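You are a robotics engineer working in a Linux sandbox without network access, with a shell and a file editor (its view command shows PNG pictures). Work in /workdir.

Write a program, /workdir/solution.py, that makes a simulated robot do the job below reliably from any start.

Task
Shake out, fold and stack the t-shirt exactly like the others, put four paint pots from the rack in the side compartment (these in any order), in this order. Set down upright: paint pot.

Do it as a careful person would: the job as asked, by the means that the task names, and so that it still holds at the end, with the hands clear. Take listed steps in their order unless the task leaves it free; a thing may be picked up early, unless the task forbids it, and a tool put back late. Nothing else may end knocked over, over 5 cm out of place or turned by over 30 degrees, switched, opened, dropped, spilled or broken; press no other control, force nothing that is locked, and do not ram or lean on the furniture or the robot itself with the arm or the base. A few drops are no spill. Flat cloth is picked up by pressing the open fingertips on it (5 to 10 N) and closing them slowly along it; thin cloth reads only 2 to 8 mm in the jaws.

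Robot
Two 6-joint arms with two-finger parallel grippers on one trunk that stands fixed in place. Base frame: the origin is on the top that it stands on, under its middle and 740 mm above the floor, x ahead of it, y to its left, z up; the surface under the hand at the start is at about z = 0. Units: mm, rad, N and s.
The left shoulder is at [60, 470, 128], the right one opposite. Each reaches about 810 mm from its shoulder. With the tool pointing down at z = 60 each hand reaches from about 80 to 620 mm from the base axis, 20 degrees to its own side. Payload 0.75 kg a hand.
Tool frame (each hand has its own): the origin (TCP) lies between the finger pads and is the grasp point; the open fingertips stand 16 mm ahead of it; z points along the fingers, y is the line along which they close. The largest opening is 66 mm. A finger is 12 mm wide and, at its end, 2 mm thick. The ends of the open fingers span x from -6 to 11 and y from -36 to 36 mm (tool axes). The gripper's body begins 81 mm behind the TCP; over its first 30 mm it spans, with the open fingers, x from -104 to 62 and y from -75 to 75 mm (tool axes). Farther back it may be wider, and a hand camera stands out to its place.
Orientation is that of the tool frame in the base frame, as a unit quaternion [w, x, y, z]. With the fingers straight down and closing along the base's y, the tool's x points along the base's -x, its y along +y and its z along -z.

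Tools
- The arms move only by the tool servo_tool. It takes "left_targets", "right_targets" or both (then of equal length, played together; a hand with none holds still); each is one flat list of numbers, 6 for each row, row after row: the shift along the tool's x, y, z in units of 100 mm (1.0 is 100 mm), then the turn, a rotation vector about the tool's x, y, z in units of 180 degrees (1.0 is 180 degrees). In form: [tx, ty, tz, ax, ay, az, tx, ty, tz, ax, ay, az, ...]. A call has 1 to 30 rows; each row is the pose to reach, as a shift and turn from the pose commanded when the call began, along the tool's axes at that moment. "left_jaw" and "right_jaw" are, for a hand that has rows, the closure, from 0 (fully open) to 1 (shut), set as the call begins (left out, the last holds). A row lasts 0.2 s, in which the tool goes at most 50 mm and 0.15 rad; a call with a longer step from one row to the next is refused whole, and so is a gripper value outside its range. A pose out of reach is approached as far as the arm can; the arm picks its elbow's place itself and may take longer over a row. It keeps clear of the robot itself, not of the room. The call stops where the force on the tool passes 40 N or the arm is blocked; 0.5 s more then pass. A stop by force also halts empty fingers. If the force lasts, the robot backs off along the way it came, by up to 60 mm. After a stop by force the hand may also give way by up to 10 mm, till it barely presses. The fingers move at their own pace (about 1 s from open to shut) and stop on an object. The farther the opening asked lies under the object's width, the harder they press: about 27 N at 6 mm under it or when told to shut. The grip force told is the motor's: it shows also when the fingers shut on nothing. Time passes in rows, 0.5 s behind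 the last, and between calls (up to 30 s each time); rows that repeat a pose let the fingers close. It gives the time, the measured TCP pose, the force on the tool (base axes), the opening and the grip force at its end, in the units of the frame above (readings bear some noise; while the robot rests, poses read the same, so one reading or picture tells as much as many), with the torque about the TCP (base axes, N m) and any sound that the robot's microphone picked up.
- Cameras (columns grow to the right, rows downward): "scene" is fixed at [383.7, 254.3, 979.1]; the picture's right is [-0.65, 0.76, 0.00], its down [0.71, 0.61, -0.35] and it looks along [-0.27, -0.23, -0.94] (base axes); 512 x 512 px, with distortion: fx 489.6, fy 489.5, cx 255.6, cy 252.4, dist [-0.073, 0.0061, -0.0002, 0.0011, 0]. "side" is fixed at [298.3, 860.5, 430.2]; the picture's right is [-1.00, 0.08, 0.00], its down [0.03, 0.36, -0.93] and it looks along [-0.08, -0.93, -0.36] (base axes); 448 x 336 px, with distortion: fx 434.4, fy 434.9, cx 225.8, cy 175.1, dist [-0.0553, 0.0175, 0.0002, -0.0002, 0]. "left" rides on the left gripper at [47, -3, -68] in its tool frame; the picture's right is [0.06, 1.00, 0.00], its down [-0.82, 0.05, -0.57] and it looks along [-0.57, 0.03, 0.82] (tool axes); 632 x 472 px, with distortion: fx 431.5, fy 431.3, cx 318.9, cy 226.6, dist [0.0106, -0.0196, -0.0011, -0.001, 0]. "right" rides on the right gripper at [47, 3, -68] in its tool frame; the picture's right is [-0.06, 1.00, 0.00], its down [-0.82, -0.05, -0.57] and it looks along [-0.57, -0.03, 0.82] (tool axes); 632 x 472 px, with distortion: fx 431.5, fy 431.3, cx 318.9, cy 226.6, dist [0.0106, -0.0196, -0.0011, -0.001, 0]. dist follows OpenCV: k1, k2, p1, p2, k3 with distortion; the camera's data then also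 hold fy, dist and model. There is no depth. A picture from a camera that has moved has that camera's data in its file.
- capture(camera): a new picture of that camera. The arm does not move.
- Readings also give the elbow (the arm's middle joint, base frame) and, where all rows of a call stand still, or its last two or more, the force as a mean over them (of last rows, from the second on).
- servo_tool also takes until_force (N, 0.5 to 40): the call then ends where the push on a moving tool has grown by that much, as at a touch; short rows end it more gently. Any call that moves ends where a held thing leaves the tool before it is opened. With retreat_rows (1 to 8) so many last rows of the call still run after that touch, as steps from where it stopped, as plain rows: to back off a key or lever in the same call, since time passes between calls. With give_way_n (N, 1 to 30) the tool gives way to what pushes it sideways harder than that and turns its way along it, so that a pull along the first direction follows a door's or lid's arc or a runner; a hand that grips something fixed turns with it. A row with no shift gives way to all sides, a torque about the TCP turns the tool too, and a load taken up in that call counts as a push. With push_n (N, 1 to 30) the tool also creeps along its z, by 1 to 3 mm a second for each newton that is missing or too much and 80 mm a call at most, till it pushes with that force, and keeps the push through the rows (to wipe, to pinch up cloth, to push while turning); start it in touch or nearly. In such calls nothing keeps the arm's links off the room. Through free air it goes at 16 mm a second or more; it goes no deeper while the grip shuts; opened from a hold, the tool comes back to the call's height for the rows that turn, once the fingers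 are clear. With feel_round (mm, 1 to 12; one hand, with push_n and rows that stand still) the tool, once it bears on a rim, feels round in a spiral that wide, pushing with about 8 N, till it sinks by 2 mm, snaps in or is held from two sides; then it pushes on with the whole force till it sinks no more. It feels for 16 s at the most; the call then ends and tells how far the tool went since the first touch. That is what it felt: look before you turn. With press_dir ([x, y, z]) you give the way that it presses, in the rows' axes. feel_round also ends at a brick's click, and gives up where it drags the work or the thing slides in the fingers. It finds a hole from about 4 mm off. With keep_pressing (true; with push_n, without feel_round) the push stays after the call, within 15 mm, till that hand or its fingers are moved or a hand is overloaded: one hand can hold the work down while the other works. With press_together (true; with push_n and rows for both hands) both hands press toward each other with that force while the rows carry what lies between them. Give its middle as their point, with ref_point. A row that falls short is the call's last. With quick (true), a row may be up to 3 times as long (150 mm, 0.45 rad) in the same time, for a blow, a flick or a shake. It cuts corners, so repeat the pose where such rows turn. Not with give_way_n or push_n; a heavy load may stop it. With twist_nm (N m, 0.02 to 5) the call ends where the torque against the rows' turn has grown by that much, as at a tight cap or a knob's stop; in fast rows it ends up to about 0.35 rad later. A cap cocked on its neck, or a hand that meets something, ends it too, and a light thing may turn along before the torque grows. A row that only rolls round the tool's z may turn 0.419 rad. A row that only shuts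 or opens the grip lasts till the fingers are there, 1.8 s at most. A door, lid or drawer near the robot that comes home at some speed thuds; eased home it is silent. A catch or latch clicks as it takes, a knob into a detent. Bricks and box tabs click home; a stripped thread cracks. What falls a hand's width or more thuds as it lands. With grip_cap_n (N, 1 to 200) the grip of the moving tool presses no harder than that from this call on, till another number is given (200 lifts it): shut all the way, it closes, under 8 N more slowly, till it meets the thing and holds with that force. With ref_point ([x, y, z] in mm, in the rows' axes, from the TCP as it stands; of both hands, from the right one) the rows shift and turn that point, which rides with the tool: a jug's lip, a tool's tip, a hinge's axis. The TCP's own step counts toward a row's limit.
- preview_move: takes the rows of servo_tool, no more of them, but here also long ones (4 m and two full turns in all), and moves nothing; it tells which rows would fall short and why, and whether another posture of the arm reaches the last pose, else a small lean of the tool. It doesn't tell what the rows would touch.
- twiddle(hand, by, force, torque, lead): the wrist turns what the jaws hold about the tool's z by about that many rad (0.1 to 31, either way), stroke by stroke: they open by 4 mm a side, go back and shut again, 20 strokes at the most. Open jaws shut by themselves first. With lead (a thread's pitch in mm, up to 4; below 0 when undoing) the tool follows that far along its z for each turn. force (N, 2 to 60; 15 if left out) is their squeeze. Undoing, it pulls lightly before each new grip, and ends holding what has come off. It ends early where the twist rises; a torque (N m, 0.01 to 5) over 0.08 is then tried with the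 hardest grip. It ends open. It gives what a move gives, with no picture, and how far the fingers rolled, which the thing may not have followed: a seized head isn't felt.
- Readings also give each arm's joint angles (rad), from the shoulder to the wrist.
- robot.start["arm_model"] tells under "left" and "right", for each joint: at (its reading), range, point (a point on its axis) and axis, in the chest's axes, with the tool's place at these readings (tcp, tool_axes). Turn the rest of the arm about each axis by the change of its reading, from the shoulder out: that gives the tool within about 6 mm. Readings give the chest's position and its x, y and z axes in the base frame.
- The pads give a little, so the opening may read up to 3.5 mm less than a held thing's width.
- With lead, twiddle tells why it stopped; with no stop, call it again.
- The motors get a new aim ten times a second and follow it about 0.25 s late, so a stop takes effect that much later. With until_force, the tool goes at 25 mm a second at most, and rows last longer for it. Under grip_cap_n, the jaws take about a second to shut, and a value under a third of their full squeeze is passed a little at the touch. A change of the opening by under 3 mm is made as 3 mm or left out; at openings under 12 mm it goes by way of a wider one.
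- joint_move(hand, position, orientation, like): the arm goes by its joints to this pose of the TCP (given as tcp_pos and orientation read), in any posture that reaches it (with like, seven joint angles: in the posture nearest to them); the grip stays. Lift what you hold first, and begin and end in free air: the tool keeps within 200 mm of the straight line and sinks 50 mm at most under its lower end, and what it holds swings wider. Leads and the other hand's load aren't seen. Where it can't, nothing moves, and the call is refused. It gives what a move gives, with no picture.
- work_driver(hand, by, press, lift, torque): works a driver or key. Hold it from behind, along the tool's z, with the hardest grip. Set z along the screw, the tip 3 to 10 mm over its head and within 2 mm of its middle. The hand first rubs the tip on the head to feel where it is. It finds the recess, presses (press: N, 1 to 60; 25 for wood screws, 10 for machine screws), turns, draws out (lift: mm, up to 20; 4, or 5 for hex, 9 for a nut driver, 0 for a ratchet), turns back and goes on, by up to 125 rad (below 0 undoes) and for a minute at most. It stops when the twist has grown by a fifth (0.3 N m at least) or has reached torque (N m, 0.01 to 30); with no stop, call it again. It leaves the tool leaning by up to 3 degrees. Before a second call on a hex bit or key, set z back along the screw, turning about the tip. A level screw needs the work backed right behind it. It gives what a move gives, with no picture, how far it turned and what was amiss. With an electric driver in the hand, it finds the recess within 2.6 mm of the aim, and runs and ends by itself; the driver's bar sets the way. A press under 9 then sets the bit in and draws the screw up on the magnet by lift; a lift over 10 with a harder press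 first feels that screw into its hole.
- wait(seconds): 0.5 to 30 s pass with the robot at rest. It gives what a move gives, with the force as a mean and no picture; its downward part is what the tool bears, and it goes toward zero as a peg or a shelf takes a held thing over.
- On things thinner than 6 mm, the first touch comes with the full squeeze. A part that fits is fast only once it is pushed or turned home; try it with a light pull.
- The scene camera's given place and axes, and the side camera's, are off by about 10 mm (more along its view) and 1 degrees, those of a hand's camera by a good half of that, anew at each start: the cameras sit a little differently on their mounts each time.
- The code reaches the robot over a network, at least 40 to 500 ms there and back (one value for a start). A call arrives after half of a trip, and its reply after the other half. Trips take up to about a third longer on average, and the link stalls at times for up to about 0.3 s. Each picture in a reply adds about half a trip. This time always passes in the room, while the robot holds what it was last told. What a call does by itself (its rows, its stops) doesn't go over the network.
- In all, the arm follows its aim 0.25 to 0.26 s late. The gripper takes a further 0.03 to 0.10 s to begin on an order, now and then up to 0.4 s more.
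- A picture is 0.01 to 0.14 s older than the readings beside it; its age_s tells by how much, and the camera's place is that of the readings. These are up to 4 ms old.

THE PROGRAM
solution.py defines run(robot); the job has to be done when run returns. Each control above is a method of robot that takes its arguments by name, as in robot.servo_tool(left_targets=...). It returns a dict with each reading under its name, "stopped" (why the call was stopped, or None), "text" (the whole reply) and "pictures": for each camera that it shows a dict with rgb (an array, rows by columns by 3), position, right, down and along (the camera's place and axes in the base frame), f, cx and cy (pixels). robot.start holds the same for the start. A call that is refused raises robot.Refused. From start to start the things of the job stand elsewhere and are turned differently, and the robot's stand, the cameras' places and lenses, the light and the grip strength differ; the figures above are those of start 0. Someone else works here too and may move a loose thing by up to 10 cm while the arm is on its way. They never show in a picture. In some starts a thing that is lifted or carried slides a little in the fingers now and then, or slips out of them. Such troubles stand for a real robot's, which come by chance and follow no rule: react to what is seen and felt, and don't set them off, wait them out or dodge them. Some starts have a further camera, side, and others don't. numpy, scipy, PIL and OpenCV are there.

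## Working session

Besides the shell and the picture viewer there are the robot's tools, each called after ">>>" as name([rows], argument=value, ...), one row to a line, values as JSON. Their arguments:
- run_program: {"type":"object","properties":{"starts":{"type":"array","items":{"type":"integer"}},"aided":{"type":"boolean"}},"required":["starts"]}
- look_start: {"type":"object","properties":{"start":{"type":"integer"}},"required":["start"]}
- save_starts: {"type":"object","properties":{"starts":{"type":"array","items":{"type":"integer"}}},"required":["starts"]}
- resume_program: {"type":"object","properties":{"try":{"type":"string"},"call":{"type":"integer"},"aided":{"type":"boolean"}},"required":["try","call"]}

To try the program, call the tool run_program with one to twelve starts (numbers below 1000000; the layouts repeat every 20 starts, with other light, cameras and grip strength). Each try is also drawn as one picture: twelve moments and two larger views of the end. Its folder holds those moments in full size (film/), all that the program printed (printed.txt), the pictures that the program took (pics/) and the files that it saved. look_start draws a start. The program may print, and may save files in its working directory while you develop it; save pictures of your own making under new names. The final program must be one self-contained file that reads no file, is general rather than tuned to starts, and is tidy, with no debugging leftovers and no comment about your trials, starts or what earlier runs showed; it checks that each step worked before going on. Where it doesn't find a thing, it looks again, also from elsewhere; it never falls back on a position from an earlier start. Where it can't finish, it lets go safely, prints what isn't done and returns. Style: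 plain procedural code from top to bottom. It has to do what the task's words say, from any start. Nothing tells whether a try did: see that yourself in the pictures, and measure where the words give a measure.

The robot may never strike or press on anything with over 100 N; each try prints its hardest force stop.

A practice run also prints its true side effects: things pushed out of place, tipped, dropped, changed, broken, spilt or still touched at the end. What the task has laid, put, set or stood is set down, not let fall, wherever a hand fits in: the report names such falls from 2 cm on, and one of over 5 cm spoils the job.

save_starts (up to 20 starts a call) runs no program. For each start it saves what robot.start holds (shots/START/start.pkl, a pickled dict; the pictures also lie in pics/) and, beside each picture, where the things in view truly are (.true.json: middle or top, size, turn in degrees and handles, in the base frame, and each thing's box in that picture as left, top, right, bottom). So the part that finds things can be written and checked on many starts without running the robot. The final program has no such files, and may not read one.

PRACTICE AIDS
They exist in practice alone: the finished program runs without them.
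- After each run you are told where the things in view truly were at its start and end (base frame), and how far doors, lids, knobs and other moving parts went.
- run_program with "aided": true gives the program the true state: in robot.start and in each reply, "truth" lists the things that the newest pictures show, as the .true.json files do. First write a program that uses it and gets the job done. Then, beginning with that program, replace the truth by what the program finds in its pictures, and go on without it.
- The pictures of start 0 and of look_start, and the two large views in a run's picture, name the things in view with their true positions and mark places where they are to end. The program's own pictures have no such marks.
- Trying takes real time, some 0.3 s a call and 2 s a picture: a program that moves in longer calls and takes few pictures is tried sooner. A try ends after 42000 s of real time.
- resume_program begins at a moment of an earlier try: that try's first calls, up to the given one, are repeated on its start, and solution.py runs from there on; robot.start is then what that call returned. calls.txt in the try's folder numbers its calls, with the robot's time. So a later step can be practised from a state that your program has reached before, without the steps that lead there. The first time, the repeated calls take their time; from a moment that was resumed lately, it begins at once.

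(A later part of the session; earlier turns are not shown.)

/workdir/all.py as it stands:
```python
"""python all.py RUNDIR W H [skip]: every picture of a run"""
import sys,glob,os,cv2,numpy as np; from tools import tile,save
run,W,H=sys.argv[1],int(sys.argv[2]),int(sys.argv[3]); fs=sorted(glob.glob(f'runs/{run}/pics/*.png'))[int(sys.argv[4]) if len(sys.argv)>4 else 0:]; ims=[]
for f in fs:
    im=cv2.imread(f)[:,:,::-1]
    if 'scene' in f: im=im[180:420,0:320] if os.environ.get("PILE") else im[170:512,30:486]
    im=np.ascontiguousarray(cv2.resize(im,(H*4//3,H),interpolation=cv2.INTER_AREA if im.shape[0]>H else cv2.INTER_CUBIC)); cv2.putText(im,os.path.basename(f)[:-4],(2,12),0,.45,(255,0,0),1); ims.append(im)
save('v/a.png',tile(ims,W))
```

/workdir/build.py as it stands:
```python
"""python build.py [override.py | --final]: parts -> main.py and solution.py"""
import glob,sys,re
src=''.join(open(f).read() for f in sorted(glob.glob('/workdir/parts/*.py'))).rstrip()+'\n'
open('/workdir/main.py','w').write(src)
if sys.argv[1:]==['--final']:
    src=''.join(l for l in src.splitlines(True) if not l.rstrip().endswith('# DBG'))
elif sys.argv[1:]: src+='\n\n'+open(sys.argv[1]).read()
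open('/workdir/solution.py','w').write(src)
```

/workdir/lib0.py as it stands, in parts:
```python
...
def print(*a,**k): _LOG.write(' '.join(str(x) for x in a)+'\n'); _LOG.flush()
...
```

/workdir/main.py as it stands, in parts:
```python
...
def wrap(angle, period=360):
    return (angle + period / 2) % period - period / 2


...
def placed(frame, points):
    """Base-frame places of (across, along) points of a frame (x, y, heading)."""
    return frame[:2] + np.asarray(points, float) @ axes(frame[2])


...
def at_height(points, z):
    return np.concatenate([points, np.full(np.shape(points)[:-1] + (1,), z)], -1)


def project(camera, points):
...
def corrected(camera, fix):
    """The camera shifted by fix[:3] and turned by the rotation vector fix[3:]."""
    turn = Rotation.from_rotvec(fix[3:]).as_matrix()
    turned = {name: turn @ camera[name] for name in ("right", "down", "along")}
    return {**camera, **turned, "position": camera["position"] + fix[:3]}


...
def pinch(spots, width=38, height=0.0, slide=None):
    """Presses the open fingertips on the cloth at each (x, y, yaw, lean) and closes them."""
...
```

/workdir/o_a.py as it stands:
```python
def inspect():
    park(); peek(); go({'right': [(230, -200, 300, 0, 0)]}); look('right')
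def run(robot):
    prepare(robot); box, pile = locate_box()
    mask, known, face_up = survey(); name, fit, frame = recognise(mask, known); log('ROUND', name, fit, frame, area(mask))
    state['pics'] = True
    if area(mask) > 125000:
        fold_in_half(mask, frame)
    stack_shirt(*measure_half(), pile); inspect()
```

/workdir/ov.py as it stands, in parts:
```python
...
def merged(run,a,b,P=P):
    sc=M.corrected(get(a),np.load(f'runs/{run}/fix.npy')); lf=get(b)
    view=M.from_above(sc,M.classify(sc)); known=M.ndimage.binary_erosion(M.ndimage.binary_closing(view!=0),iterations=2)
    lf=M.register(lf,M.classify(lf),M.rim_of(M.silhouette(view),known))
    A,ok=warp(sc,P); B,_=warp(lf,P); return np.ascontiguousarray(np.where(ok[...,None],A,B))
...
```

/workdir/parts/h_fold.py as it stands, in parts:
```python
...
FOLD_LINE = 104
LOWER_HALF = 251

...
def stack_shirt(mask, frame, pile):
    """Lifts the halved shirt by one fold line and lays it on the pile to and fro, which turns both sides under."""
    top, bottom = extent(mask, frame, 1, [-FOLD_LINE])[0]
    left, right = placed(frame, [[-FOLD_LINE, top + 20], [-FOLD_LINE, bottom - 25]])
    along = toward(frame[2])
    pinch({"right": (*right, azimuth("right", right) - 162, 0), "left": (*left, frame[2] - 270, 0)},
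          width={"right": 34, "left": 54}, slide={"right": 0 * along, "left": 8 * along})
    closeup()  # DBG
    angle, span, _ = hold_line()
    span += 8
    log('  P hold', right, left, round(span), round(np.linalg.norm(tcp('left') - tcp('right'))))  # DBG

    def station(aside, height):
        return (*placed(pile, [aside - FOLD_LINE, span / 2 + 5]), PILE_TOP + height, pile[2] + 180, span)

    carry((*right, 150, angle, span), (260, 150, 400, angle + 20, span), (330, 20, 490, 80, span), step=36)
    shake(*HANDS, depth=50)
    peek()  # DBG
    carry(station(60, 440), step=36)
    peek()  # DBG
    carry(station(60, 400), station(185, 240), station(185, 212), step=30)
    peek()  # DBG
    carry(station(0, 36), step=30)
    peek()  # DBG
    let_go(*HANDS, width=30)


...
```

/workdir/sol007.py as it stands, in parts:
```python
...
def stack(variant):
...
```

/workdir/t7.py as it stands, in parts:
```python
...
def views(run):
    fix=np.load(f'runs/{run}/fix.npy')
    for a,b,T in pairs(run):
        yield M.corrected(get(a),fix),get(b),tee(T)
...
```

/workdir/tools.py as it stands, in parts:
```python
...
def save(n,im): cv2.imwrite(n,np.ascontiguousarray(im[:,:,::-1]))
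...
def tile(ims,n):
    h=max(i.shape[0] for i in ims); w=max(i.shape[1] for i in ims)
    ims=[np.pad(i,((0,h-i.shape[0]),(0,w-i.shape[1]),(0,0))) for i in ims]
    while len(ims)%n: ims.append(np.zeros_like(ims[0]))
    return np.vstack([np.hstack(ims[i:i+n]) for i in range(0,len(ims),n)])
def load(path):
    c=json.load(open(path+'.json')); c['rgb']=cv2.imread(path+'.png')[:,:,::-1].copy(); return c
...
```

View /workdir/v/a.png

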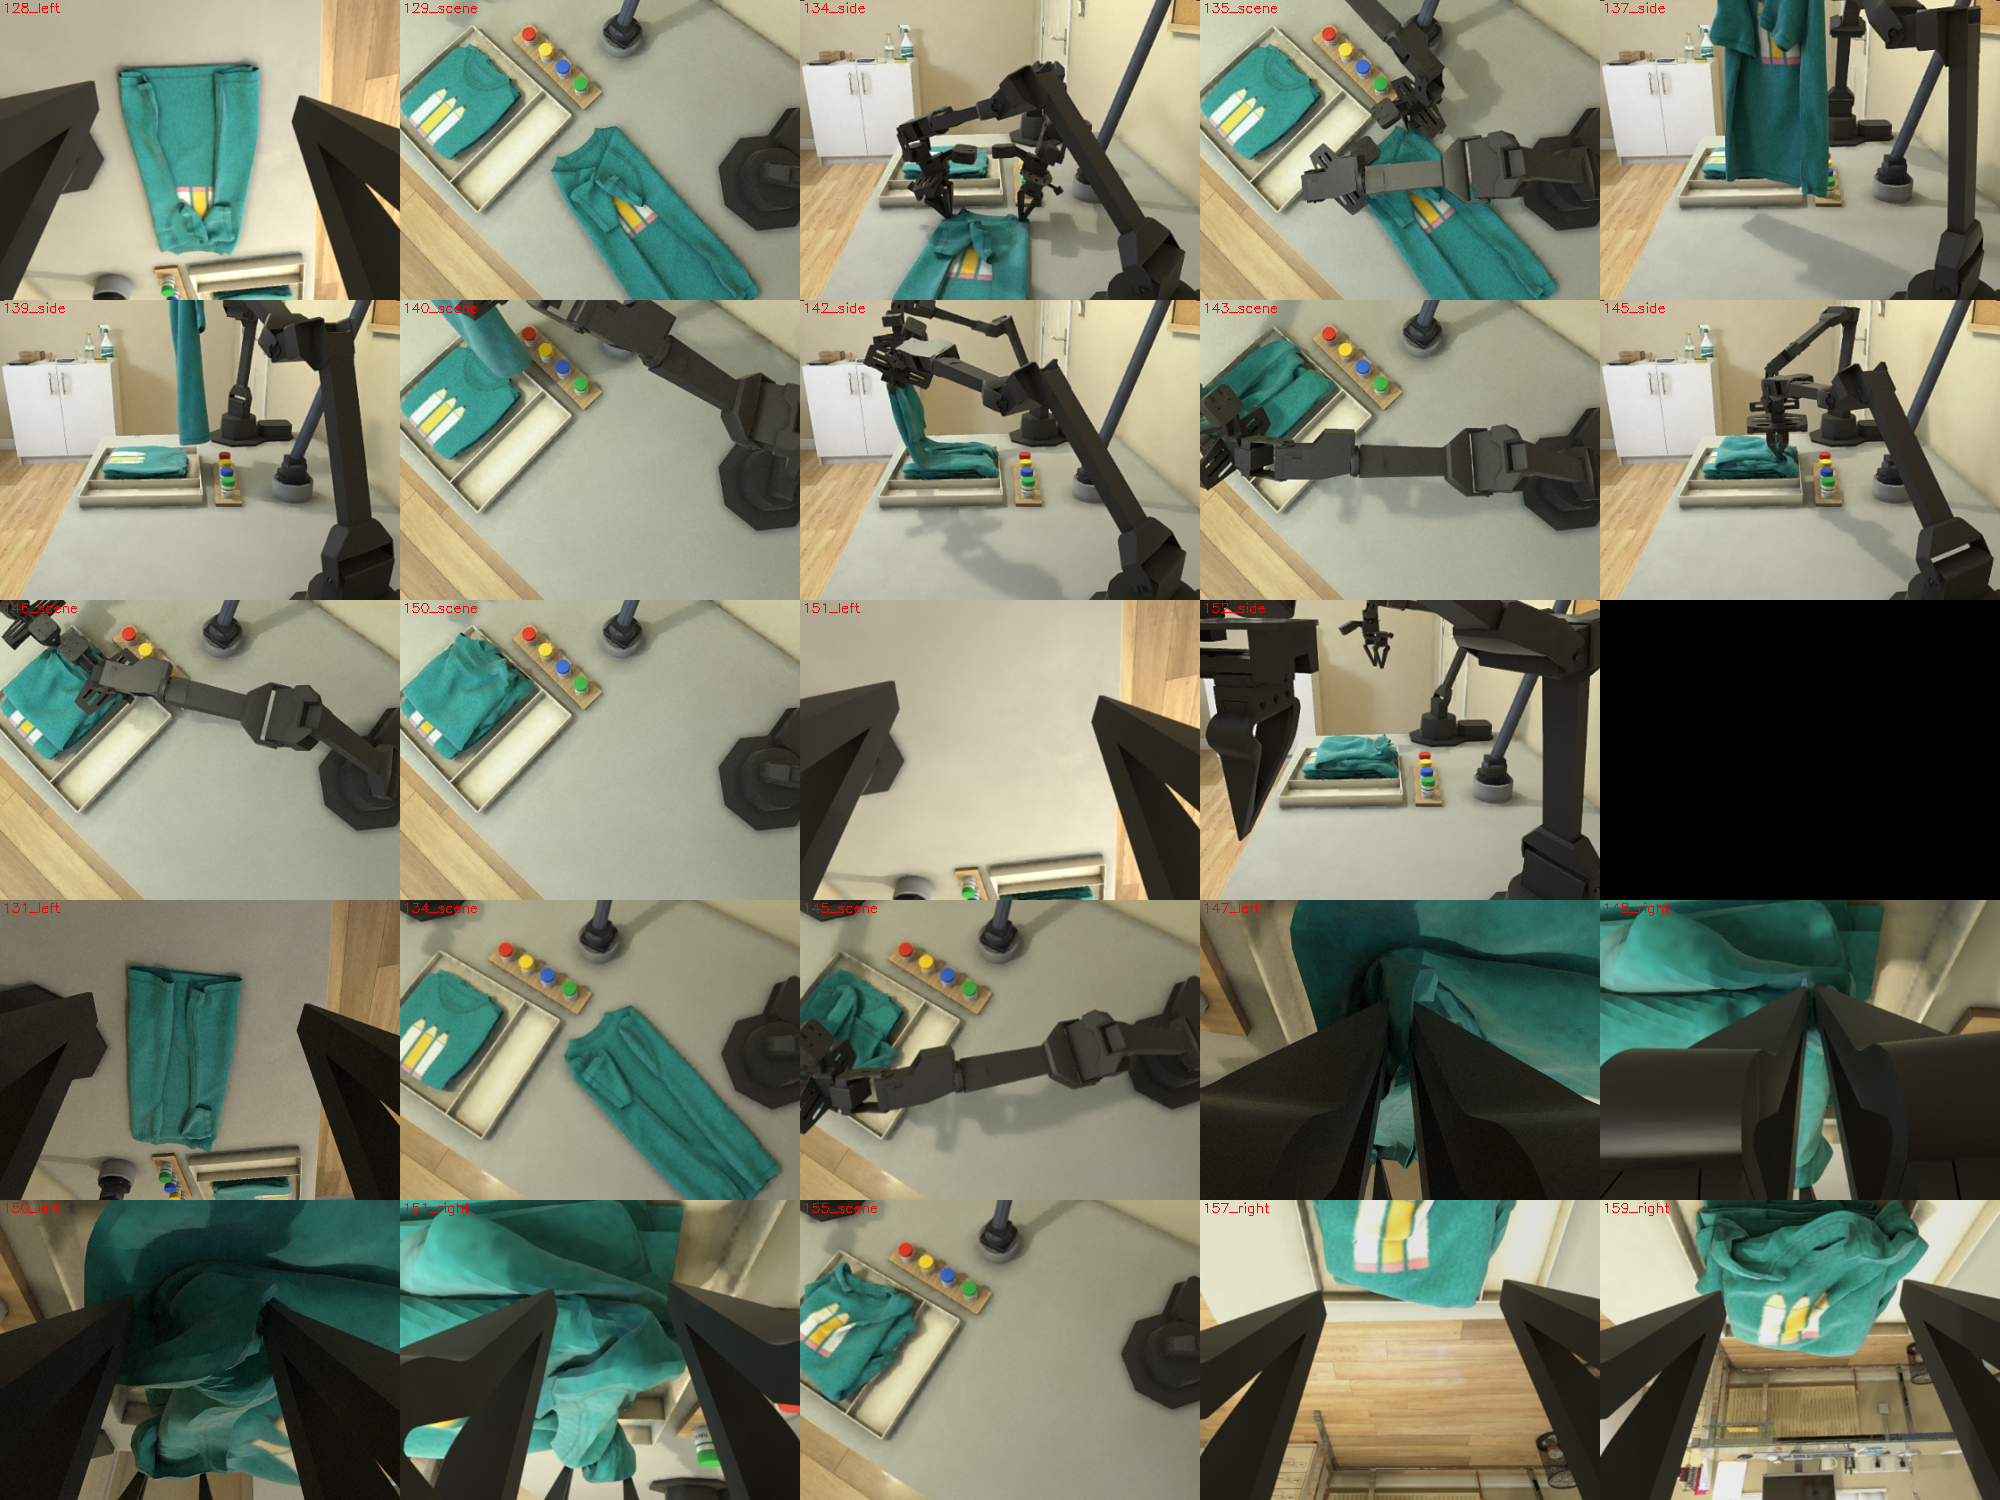

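```bash
cd /workdir && cat zoom.py; cat tools.py | head -60; cat data.py
```

```text
"""python zoom.py RUN s:n s:n ..."""
import ov,sys,os,numpy as np,cv2,main as M; from tools import tile,save; from data import tee
MM=float(os.environ.get('MM',1.7)); X,Y=np.meshgrid(np.arange(590,-40,-MM),np.arange(620,0,-MM),indexing='ij'); P=M.at_height(np.stack([X,Y],-1),4.); ims=[]
for a in sys.argv[2:]:
    s,n=a.split(':'); run=f'{sys.argv[1]}_start{s}'; x=[v for v in ov.surveys(run) if v[0]==int(n)][0]
    im=ov.merged(run,x[1],x[2],P); im=np.uint8(np.clip(im*1.35,0,255)); t=tee(x[3])
    if t:
        for p in t['own_corners']+[t['neck']]: cv2.putText(im,f'.{int(p[2])}',(int((620-p[1])/MM)-2,int((590-p[0])/MM)+1),0,.4,(255,255,0),1)
    cv2.putText(im,a,(2,im.shape[0]-4),0,.5,(255,0,0),1); ims.append(im)
save(os.environ.get('O','v/a.png'),tile(ims,int(os.environ.get('W',4))))
import numpy as np, cv2, pickle, json
def project(c,P):
    P=np.asarray(P,float)-np.asarray(c['position'])
    z=P@np.asarray(c['along']); x=P@np.asarray(c['right'])/z; y=P@np.asarray(c['down'])/z
    k1,k2,p1,p2,k3=c['dist']; r2=x*x+y*y; g=1+k1*r2+k2*r2*r2+k3*r2**3
    xd=x*g+2*p1*x*y+p2*(r2+2*x*x); yd=y*g+p1*(r2+2*y*y)+2*p2*x*y
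    return np.stack([c['f']*xd+c['cx'],c['fy']*yd+c['cy']],-1)
def top(c,z=0,x0=-350,x1=700,y0=-700,y1=1100,mm=2.,grid=True):
    # picture: x up, y left
    xs=np.arange(x1,x0,-mm); ys=np.arange(y1,y0,-mm)
    X,Y=np.meshgrid(xs,ys,indexing='ij')
    uv=project(c,np.stack([X,Y,np.full_like(X,z)],-1)).astype(np.float32)
    im=cv2.remap(c['rgb'],uv[...,0],uv[...,1],cv2.INTER_CUBIC)
    if grid:
        for x in range(-300,700,100):
            for y in range(-700,1100,100):
                p=(int((y1-y)/mm),int((x1-x)/mm)); cv2.circle(im,p,1,(255,0,0),-1)
                if y==int(np.floor((y1-1)/100)*100): cv2.putText(im,str(x),p,0,.35,(255,255,0),1)
                if x==int(np.floor((x1-1)/100)*100): cv2.putText(im,str(y),p,0,.35,(255,255,0),1)
    return im
def save(n,im): cv2.imwrite(n,np.ascontiguousarray(im[:,:,::-1]))
def start(s): return pickle.load(open(f'/workdir/shots/{s}/start.pkl','rb'))
def tile(ims,n):
    h=max(i.shape[0] for i in ims); w=max(i.shape[1] for i in ims)
    ims=[np.pad(i,((0,h-i.shape[0]),(0,w-i.shape[1]),(0,0))) for i in ims]
    while len(ims)%n: ims.append(np.zeros_like(ims[0]))
    return np.vstack([np.hstack(ims[i:i+n]) for i in range(0,len(ims),n)])
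def load(path):
    c=json.load(open(path+'.json')); c['rgb']=cv2.imread(path+'.png')[:,:,::-1].copy(); return c
import glob
def pics(run,cam=''):
    return [load(f[:-4]) for f in sorted(glob.glob(f'/workdir/runs/{run}/pics/*{cam}.png'))]
import json,glob,os,numpy as np,tools
def arr(c):
    for k in('position','right','down','along'): c[k]=np.array(c[k],float)
    return c
def shots(run):
    """[(camera, picture, truth)] in order of capture"""
    fs=[f for f in sorted(glob.glob(f'/workdir/runs/{run}/pics/*.png'))]
    T=[json.loads(l) for l in open(f'/workdir/runs/{run}/truth.jsonl')]
    fs=fs[len(fs)-len(T):]
    return [(t[0],f[:-4],t[1]) for f,t in zip(fs,T)]
def get(f): return arr(tools.load(f))
def pairs(run):
    S=shots(run); return [(a[1],b[1],a[2]) for a,b in zip(S,S[1:]) if a[0]=='scene' and b[0]=='left' and abs(json.load(open(b[1]+'.json'))['position'][1]-690)<60]
def tee(T): 
    t=[x for x in T or [] if 'own_corners' in x]; return t[0] if t else None
```

```bash
cd /workdir && cat > half.py <<'E'
"""python half.py RUN:NNN ... : top views of a scene picture"""
import sys,numpy as np,cv2,main as M,os; from tools import tile,save; from data import get
MM=float(os.environ.get('MM',.8)); x0,x1,y0,y1=[float(v) for v in os.environ.get('R','150,520,60,540').split(',')]
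X,Y=np.meshgrid(np.arange(x1,x0,-MM),np.arange(y1,y0,-MM),indexing='ij'); P=M.at_height(np.stack([X,Y],-1),float(os.environ.get('Z',6))); ims=[]
for a in sys.argv[1:]:
    run,n=a.split(':'); import glob; f=glob.glob(f'runs/{run}/pics/{n}_*.png')[0]; c=get(f[:-4])
    if 'scene' in f: c=M.corrected(c,np.load(f'runs/{run}/fix.npy'))
    uv=M.project(c,P).astype(np.float32); im=cv2.remap(c['rgb'],uv[...,0],uv[...,1],cv2.INTER_CUBIC); im=np.uint8(np.clip(im*1.25,0,255))
    for x in range(0,700,50):
        for y in range(-500,700,50): cv2.circle(im,(int((y1-y)/MM),int((x1-x)/MM)),2 if x%100==0 and y%100==0 else 1,(255,0,0),-1)
    cv2.putText(im,a,(2,12),0,.5,(255,0,0),1); ims.append(im)
save('v/a.png',tile(ims,int(os.environ.get('W',3))))
E
ls runs/023_start8/pics | grep png | tr '\n' ' '; python half.py 024_start8:113 025_start8:114 023_start8:111 024_start8:114 025_start8:115 023_start8:112 2>&1 | tail -3
```

```text
088_left.png 091_scene.png 092_scene.png 093_left.png 097_scene.png 104_scene.png 105_side.png 111_scene.png 112_left.png 
```

View /workdir/v/a.png

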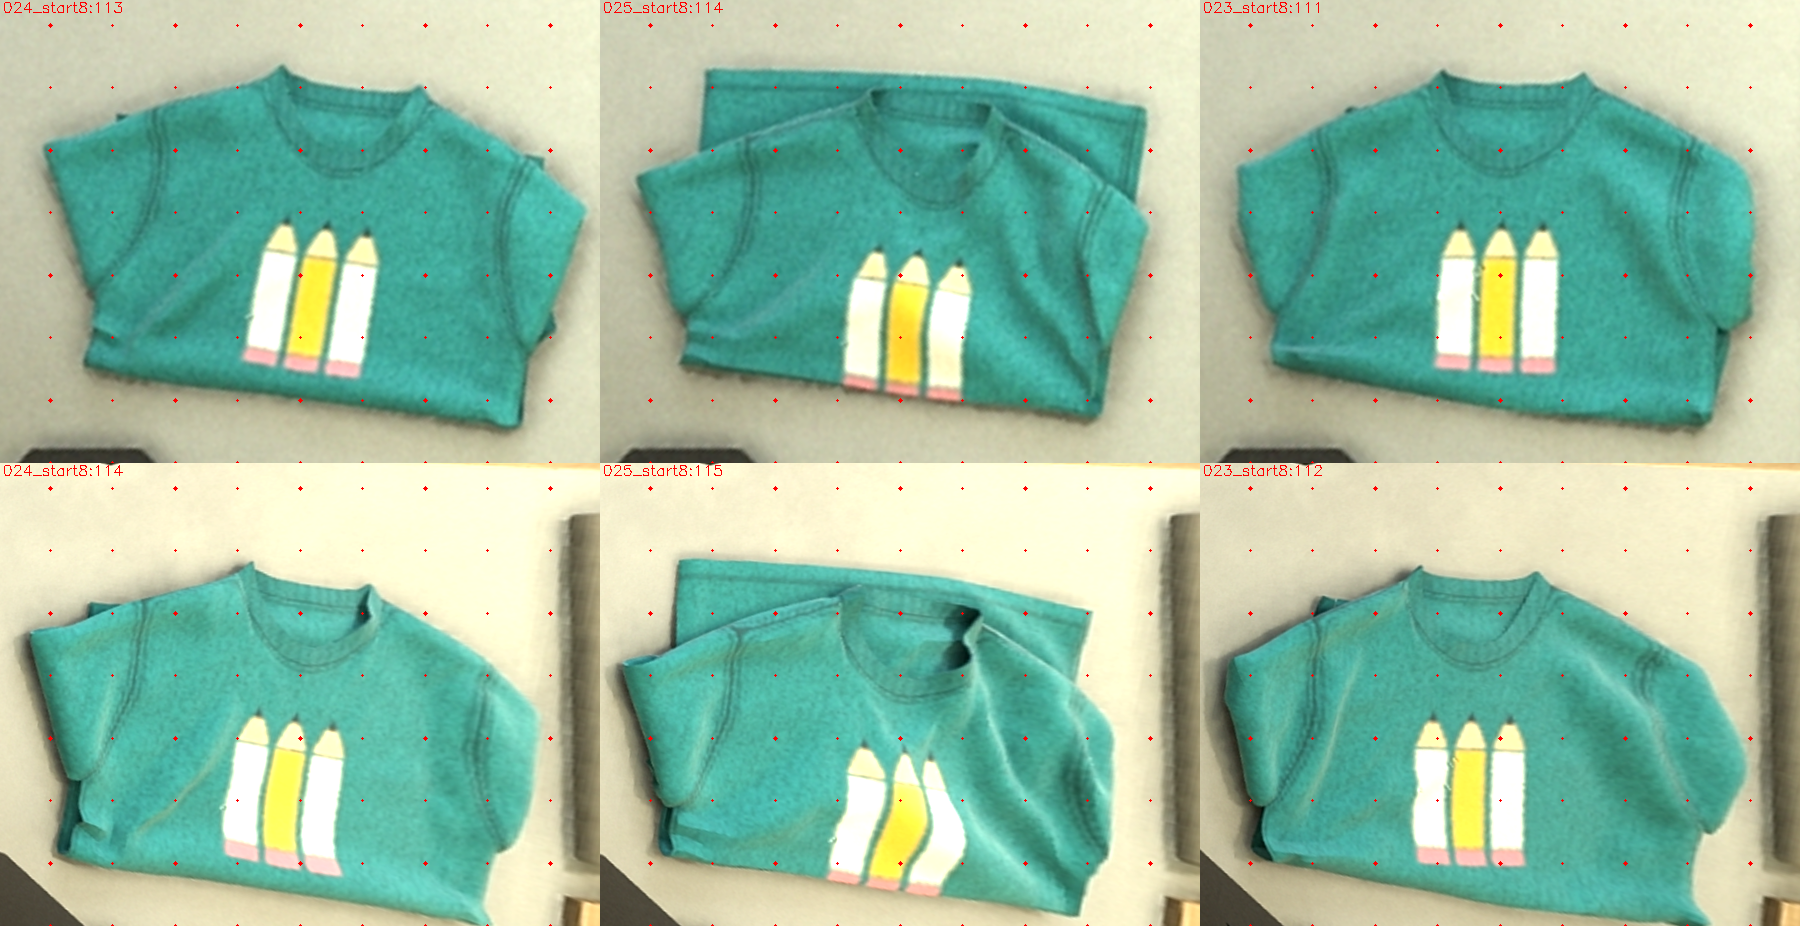

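```bash
cd /workdir
python - <<'E'
p='/workdir/parts/h_fold.py'; s=open(p).read()
s=s.replace("LOWER_HALF = 251","LOWER_HALF = 241")
s=s.replace("[-FOLD_LINE, top + 20]","[-FOLD_LINE, top + 21]").replace('"left": 8 * along','"left": 10 * along')
open(p,'w').write(s)
E
python build.py o_a.py
```

```text
(no output)
```

>>> resume_program(try="011_start8", call=68, aided=true)

```text
start 8: the program ran to its end; ended at 217 s after 50 calls; force stops 0; side effects: none; picture: runs/028_start8/film.png
truly, at the start (base frame, mm): teal t-shirt middle [314.0, 337.0, 30.0], its own corners (two of the hem, then the upper outer ends) [[234.0, 328.0, 2.0], [314.0, 307.0, 5.0], [334.0, 253.0, 1.0], [230.0, 400.0, 1.0]], the middle of its top edge [414.0, 350.0, 9.0], 17% lying open; paint pot middle [137.0, -183.0, 30.0], turned 83.0 degrees; side compartment top [370.0, -28.0, 4.0], turned 89.0 degrees; paint pot middle [144.0, -124.0, 30.0], turned 83.0 degrees; paint pot middle [151.0, -64.0, 30.0], turned 83.0 degrees; paint pot middle [158.0, -4.0, 30.0], turned 83.0 degrees; folded t-shirt middle [370.0, -200.0, 35.0], turned 89.0 degrees; gift box middle [367.0, -154.0, 15.0], turned 89.0 degrees; folded t-shirt middle [364.0, -201.0, 14.0], turned 88.0 degrees; rack middle [147.0, -94.0, 5.0], turned 83.0 degrees
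truly, at the end (base frame, mm): teal t-shirt middle [357.0, -195.0, 53.0], its own corners (two of the hem, then the upper outer ends) [[264.0, -251.0, 48.0], [262.0, -100.0, 45.0], [364.0, -193.0, 47.0], [260.0, -312.0, 33.0]], the middle of its top edge [248.0, -156.0, 41.0], 34% lying open; paint pot middle [137.0, -183.0, 30.0], turned 83.0 degrees; side compartment top [370.0, -28.0, 4.0], turned 89.0 degrees; paint pot middle [144.0, -124.0, 30.0], turned 83.0 degrees; paint pot middle [151.0, -64.0, 30.0], turned 83.0 degrees; paint pot middle [158.0, -4.0, 30.0], turned 83.0 degrees; folded t-shirt middle [370.0, -200.0, 35.0], turned 89.0 degrees; folded t-shirt middle [364.0, -201.0, 14.0], turned 88.0 degrees; rack middle [147.0, -94.0, 5.0], turned 83.0 degrees; gift box middle [367.0, -154.0, 15.0], turned 89.0 degrees
```

```bash
cd /workdir && cut -c1-200 runs/028_start8/log.txt | tail -33; python all.py 028_start8 4 380 9
```

```text
#21[2s] servo t=174.1  | l [399 657 340] e=[-1 -3  0] F=[-10  -6 -10] w=66.0 | r [ 279 -424  279] e=[-1  6 -1] F=[ 1  1 -1] w=66.0
#22 cap scene TRUE [[437, 446, 2], [404, 91, 6], [331, 134, 9], [403, 474, 4]] [437, 254, 2] 0.49 25.0
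#23 cap left TRUE [[437, 446, 2], [404, 91, 6], [331, 134, 9], [403, 474, 4]] [437, 254, 2] 0.49 25.0
  half [201.4 297.7 172.7] True [-176.6  177.4 -186.8  201.2 -199.3  230.9 -177.6  180.6] [-228.1   -0.4 -228.2   -0.2 -242.2    1.  -240.     0.9 -248.2    0.6 -225.8   -1.  -215.7    0.7]
#24[4s] servo t=180.6  | l [392 168  53] e=[-1  3 12] F=[1 0 3] w=53.9 | r [211 178  51] e=[ 0 -4  9] F=[ -3 -15   0] w=34.1
#25 cap scene TRUE [[437, 446, 2], [404, 91, 6], [331, 134, 9], [403, 474, 4]] [437, 254, 2] 0.49 25.0
   changed 0.0
#26[5s] servo t=182.0  | l [394 166  19] e=[ 0  3 14] F=[1 0 7] w=54.1 | r [212 182  19] e=[ 0 -4 14] F=[0 0 4] w=34.1
   press ('right', [0.5, -0.1, -0.7], 4.7) ('left', [1.0, 0.7, -0.2], 4.4)
#27[22s] servo t=183.6  | l [384 163  18] e=[-1 -1 13] F=[ 3 -4 11] w=7.0 | r [219 182  18] e=[ 7 -3 12] F=[ 4 13  5] w=4.6
#28[12s] servo t=184.5  | l [384 163  18] e=[-1 -1 13] F=[ 4 -4 11] w=6.8 | r [219 182  18] e=[ 7 -3 12] F=[ 3 11  5] w=4.6
#29 cap left TRUE [[440, 439, 2], [407, 95, 3], [335, 134, 7], [403, 474, 3]] [425, 243, 3] 0.46 33.0
#30 cap right TRUE [[440, 439, 2], [407, 95, 3], [335, 134, 7], [403, 474, 3]] [425, 243, 3] 0.46 33.0
  P hold [213.1 191.3] [393.6 168.2] 182 166
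#31[69s] servo t=190.6  | l [367 196 487] e=[ 6 -3 -3] F=[ -2   3 -11] w=4.8 | r [333  32 483] e=[ 3 12 -7] F=[-1  0 -5] w=2.4
#32[15s] servo t=192.4  | l [365 193 487] e=[ 3 -5 -3] F=[ -7   7 -16] w=4.8 | r [331  24 496] e=[1 4 6] F=[ -6 -12 -13] w=2.4
#33 cap scene TRUE [[366, 205, 209], [391, 218, 441], [384, 145, 448], [322, 134, 135]] [362, 215, 407] 0.12 508.0
#35[61s] servo t=197.0  | l [ 308 -154  486] e=[19 -1  1] F=[-1 14 -8] w=4.6 | r [ 471 -148  485] e=[1 9 0] F=[-5 -2 -5] w=2.4
#36 cap scene TRUE [[238, -164, 262], [286, -156, 438], [375, -157, 428], [284, -225, 181]] [267, -163, 461] 0.12 515.0
  !! out of reach left [ 286. -278.  285.   88.    0.    0.] 11
  !! out of reach left [ 286. -278.  285.   88.    0.    0.] 11
  !! out of reach left [ 286. -278.  283.   88.    0.    0.] 11
  !! out of reach left [ 286. -278.  280.   88.    0.    0.] 10
#38[37s] servo t=200.3  | l [ 294 -279  261] e=[ 8 -1  4] F=[ 0 -4  4] w=4.6 | r [ 465 -276  254] e=[-2  6 -2] F=[12  7  7] w=2.4
#39 cap scene TRUE [[255, -247, 48], [275, -273, 218], [371, -287, 111], [254, -295, 42]] [261, -276, 241] 0.13 292.0
#41[41s] servo t=203.8  | l [295 -90  92] e=[ 5  3 11] F=[ 1 -2  1] w=4.6 | r [ 466 -102   88] e=[-5 -4  7] F=[-14 -13  -1] w=2.4
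#42 cap scene TRUE [[264, -250, 49], [262, -100, 48], [364, -193, 47], [260, -312, 33]] [255, -150, 55] 0.33 107.0
#44[40s] servo t=206.9  | l [292 -90  91] e=[ 2  3 10] F=[-3  8  0] w=29.7 | r [ 466 -101   88] e=[-6 -4  6] F=[-4 -2 -1] w=30.4
#45[21s] servo t=208.5  | l [289 -88 220] e=[ 2 -2 -5] F=[  8 -19   6] w=29.7 | r [474 -97 214] e=[  3   0 -12] F=[ 0  2 -3] w=30.4
#46[5s] servo t=214.4  | l [400 659 339] e=[ 0 -1 -1] F=[-11  -6 -10] w=65.6 | r [ 283 -429  279] e=[ 3  1 -1] F=[4 1 4] w=66.0
#47 cap scene TRUE [[264, -251, 48], [262, -100, 45], [364, -193, 47], [260, -312, 33]] [248, -156, 41] 0.34 80.0
#49[2s] servo t=216.6  | l [400 659 340] e=[ 0 -1  0] F=[-9 -6 -8] w=65.6 | r [ 229 -200  302] e=[-1  0  2] F=[-3 -6 -5] w=66.0
#50 cap right TRUE [[264, -251, 48], [262, -100, 45], [364, -193, 47], [260, -312, 33]] [248, -156, 41] 0.34 80.0
```

View /workdir/v/a.png

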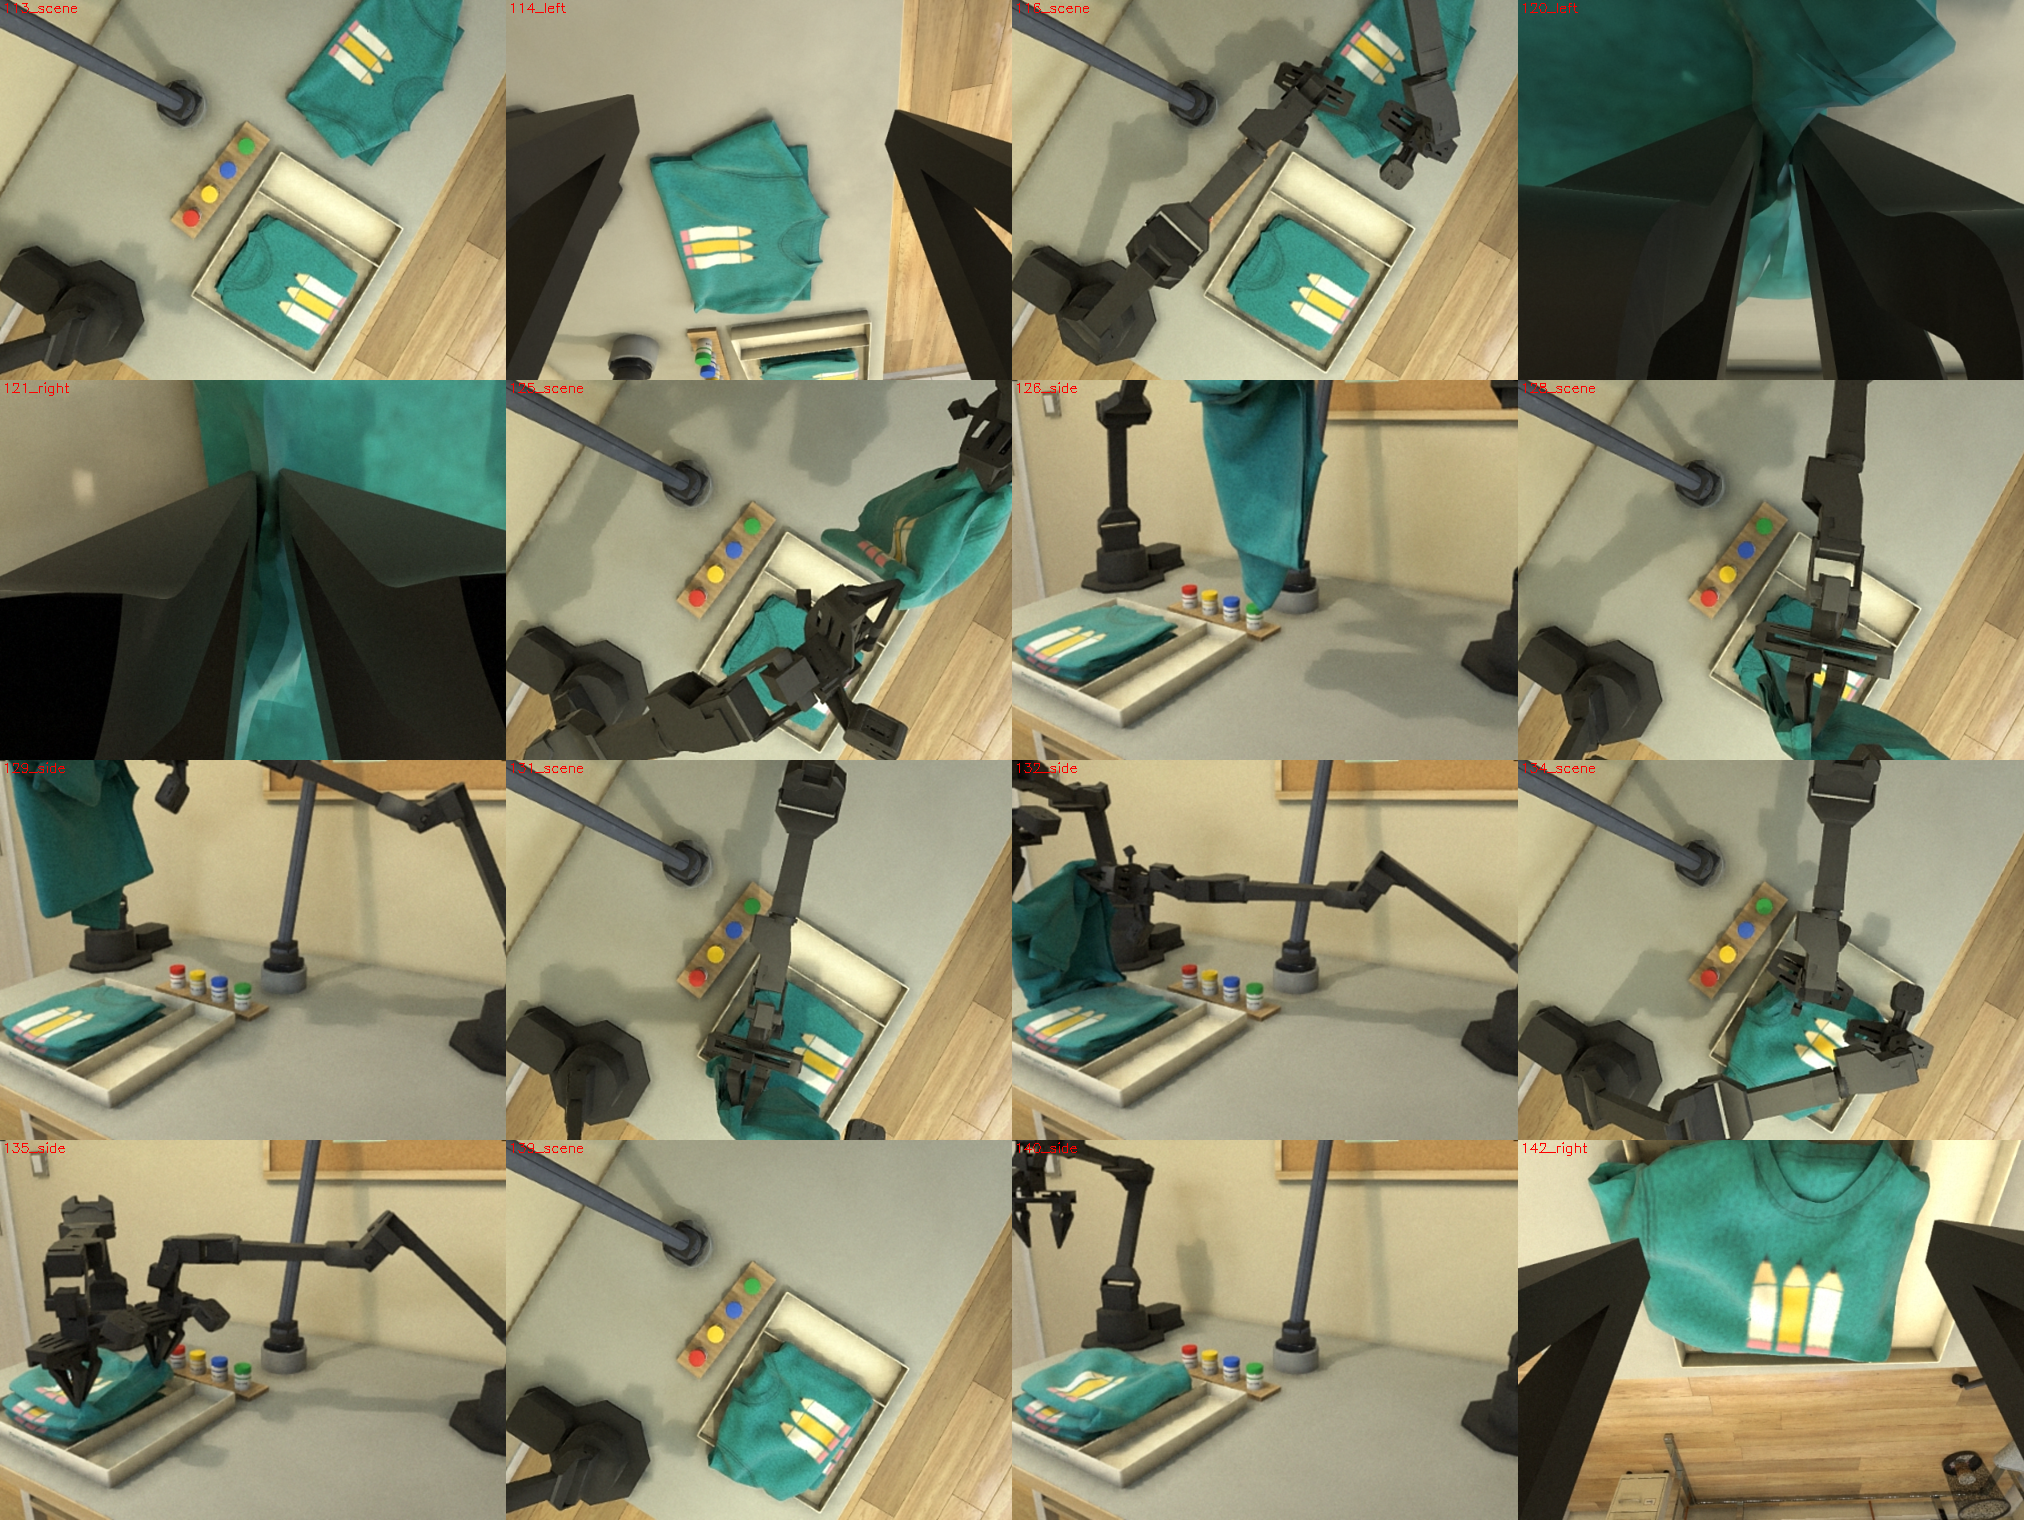

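```bash
cd /workdir && cat > fin.py <<'E'
"""python fin.py RUN:NNN[:Z] ... : top views of the pile with the true pile outline"""
import sys,numpy as np,cv2,main as M,os,json,glob; from tools import tile,save; from data import get,tee
MM=float(os.environ.get('MM',.7)); x0,x1,y0,y1=190,560,-380,-10; ims=[]
for a in sys.argv[1:]:
    run,n,*z=a.split(':'); f=glob.glob(f'runs/{run}/pics/{n}_*.png')[0]; c=get(f[:-4]); z=float(z[0]) if z else 60.
    X,Y=np.meshgrid(np.arange(x1,x0,-MM),np.arange(y1,y0,-MM),indexing='ij'); P=M.at_height(np.stack([X,Y],-1),z)
    if 'scene' in f: c=M.corrected(c,np.load(f'runs/{run}/fix.npy'))
    uv=M.project(c,P).astype(np.float32); im=cv2.remap(c['rgb'],uv[...,0],uv[...,1],cv2.INTER_CUBIC); im=np.uint8(np.clip(im*1.25,0,255))
    s=int(run.split('start')[1].split('_')[0]); T=[json.loads(l)[1] for l in open(f'runs/{run}/truth.jsonl')]
    px=lambda p:(int((y1-p[1])/MM),int((x1-p[0])/MM))
    pl=[x for t in T if t for x in t if x.get('name',x.get('what',''))=='folded t-shirt']
    if pl:
        p=max(pl,key=lambda x:x['middle'][2]); fr=np.r_[p['middle'][:2],M.wrap(p['turn'],90)]
        for m,col in((0,(255,255,0)),(15,(255,0,0))): cv2.polylines(im,[np.int32([px(q) for q in M.placed(fr,(M.PILE_HALF+m)*M.CORNERS)])],True,col,1)
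    t=tee(T[-1])
    if t:
        for p in t['own_corners']+[t['neck']]: cv2.putText(im,f'.{int(p[2])}',(px(p)[0]-2,px(p)[1]+1),0,.4,(255,0,255),1)
    cv2.putText(im,a,(2,12),0,.5,(255,0,0),1); ims.append(im)
save('v/a.png',tile(ims,int(os.environ.get('W',3))))
E
tail -1 runs/028_start8/truth.jsonl | cut -c1-900; head -1 runs/028_start8/truth.jsonl | python -c "
import sys,json
for x in json.loads(sys.stdin.read())[1]: print({k:v for k,v in x.items() if k!='box'})"
```

```text
["right", [{"name": "teal t-shirt", "centre": [357.0, -195.0, 53.0], "corners": [[473.0, -71.0, 58.0], [271.0, -65.0, 54.0], [256.0, -347.0, 32.0], [422.0, -345.0, 36.0]], "top_z": 80.0, "own_corners": [[264.0, -251.0, 48.0], [262.0, -100.0, 45.0], [364.0, -193.0, 47.0], [260.0, -312.0, 33.0]], "lies_open": 0.34, "neck": [248.0, -156.0, 41.0]}, {"name": "paint pot", "centre": [137.0, -183.0, 30.0], "size": [33.0, 33.0, 48.0], "yaw": 83.0, "tilt": 0, "foot_top_z": [6.0, 54.0]}, {"name": "side compartment", "top": [370.0, -28.0, 4.0], "size": [88.0, 289.0], "yaw": 89.0}, {"name": "paint pot", "centre": [144.0, -124.0, 30.0], "size": [33.0, 33.0, 48.0], "yaw": 83.0, "tilt": 0, "foot_top_z": [6.0, 54.0]}, {"name": "paint pot", "centre": [151.0, -64.0, 30.0], "size": [33.0, 33.0, 48.0], "yaw": 83.0, "tilt": 0, "foot_top_z": [6.0, 54.0]}, {"name": "paint pot", "centre": [158.0, -4.0, 30.0], "s
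{'name': 'teal t-shirt', 'centre': [395.0, 320.0, 7.0], 'corners': [[525.0, 59.0, 6.0], [498.0, 593.0, 12.0], [184.0, 483.0, 12.0], [156.0, 149.0, 3.0]], 'top_z': 33.0, 'own_corners': [[188.0, 486.0, 2.0], [161.0, 159.0, 3.0], [527.0, 64.0, 12.0], [483.0, 584.0, 1.0]], 'lies_open': 0.78, 'neck': [466.0, 315.0, 2.0]}
{'name': 'paint pot', 'centre': [137.0, -183.0, 30.0], 'size': [33.0, 33.0, 48.0], 'yaw': 83.0, 'tilt': 0, 'foot_top_z': [6.0, 54.0]}
{'name': 'side compartment', 'top': [370.0, -28.0, 4.0], 'size': [88.0, 289.0], 'yaw': 89.0}
{'name': 'paint pot', 'centre': [144.0, -124.0, 30.0], 'size': [33.0, 33.0, 48.0], 'yaw': 83.0, 'tilt': 0, 'foot_top_z': [6.0, 54.0]}
{'name': 'paint pot', 'centre': [151.0, -64.0, 30.0], 'size': [33.0, 33.0, 48.0], 'yaw': 83.0, 'tilt': 0, 'foot_top_z': [6.0, 54.0]}
{'name': 'paint pot', 'centre': [158.0, -4.0, 30.0], 'size': [33.0, 33.0, 48.0], 'yaw': 83.0, 'tilt': 0, 'foot_top_z': [6.0, 54.0]}
{'name': 'folded t-shirt', 'centre': [370.0, -200.0, 35.0], 'size': [215.0, 244.0, 21.0], 'yaw': 89.0, 'tilt': 0, 'foot_top_z': [25.0, 45.0]}
{'name': 'folded t-shirt', 'centre': [364.0, -201.0, 14.0], 'size': [215.0, 244.0, 21.0], 'yaw': 88.0, 'tilt': 0, 'foot_top_z': [2.0, 26.0]}
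{'name': 'gift box', 'centre': [367.0, -154.0, 15.0], 'size': [345.0, 295.0, 30.0], 'yaw': 89.0, 'tilt': 0, 'foot_top_z': [0.0, 30.0]}
```

```bash
cd /workdir && sed -i "s/x\['middle'\]\[2\]/x['centre'][2]/; s/p\['middle'\]\[:2\],M.wrap(p\['turn'\],90)/p['centre'][:2],M.wrap(p['yaw'],90)/" fin.py && sed -i "s/for p in t\['own_corners'\]+\[t\['neck'\]\]: cv2/cv2.polylines(im,[np.int32([px(q) for q in t['corners']])],True,(0,0,255),1)\n        for p in t['own_corners']+[t['neck']]: cv2/" fin.py && python fin.py 028_start8:092:42 028_start8:139 028_start8:142
```

```text
(no output)
```

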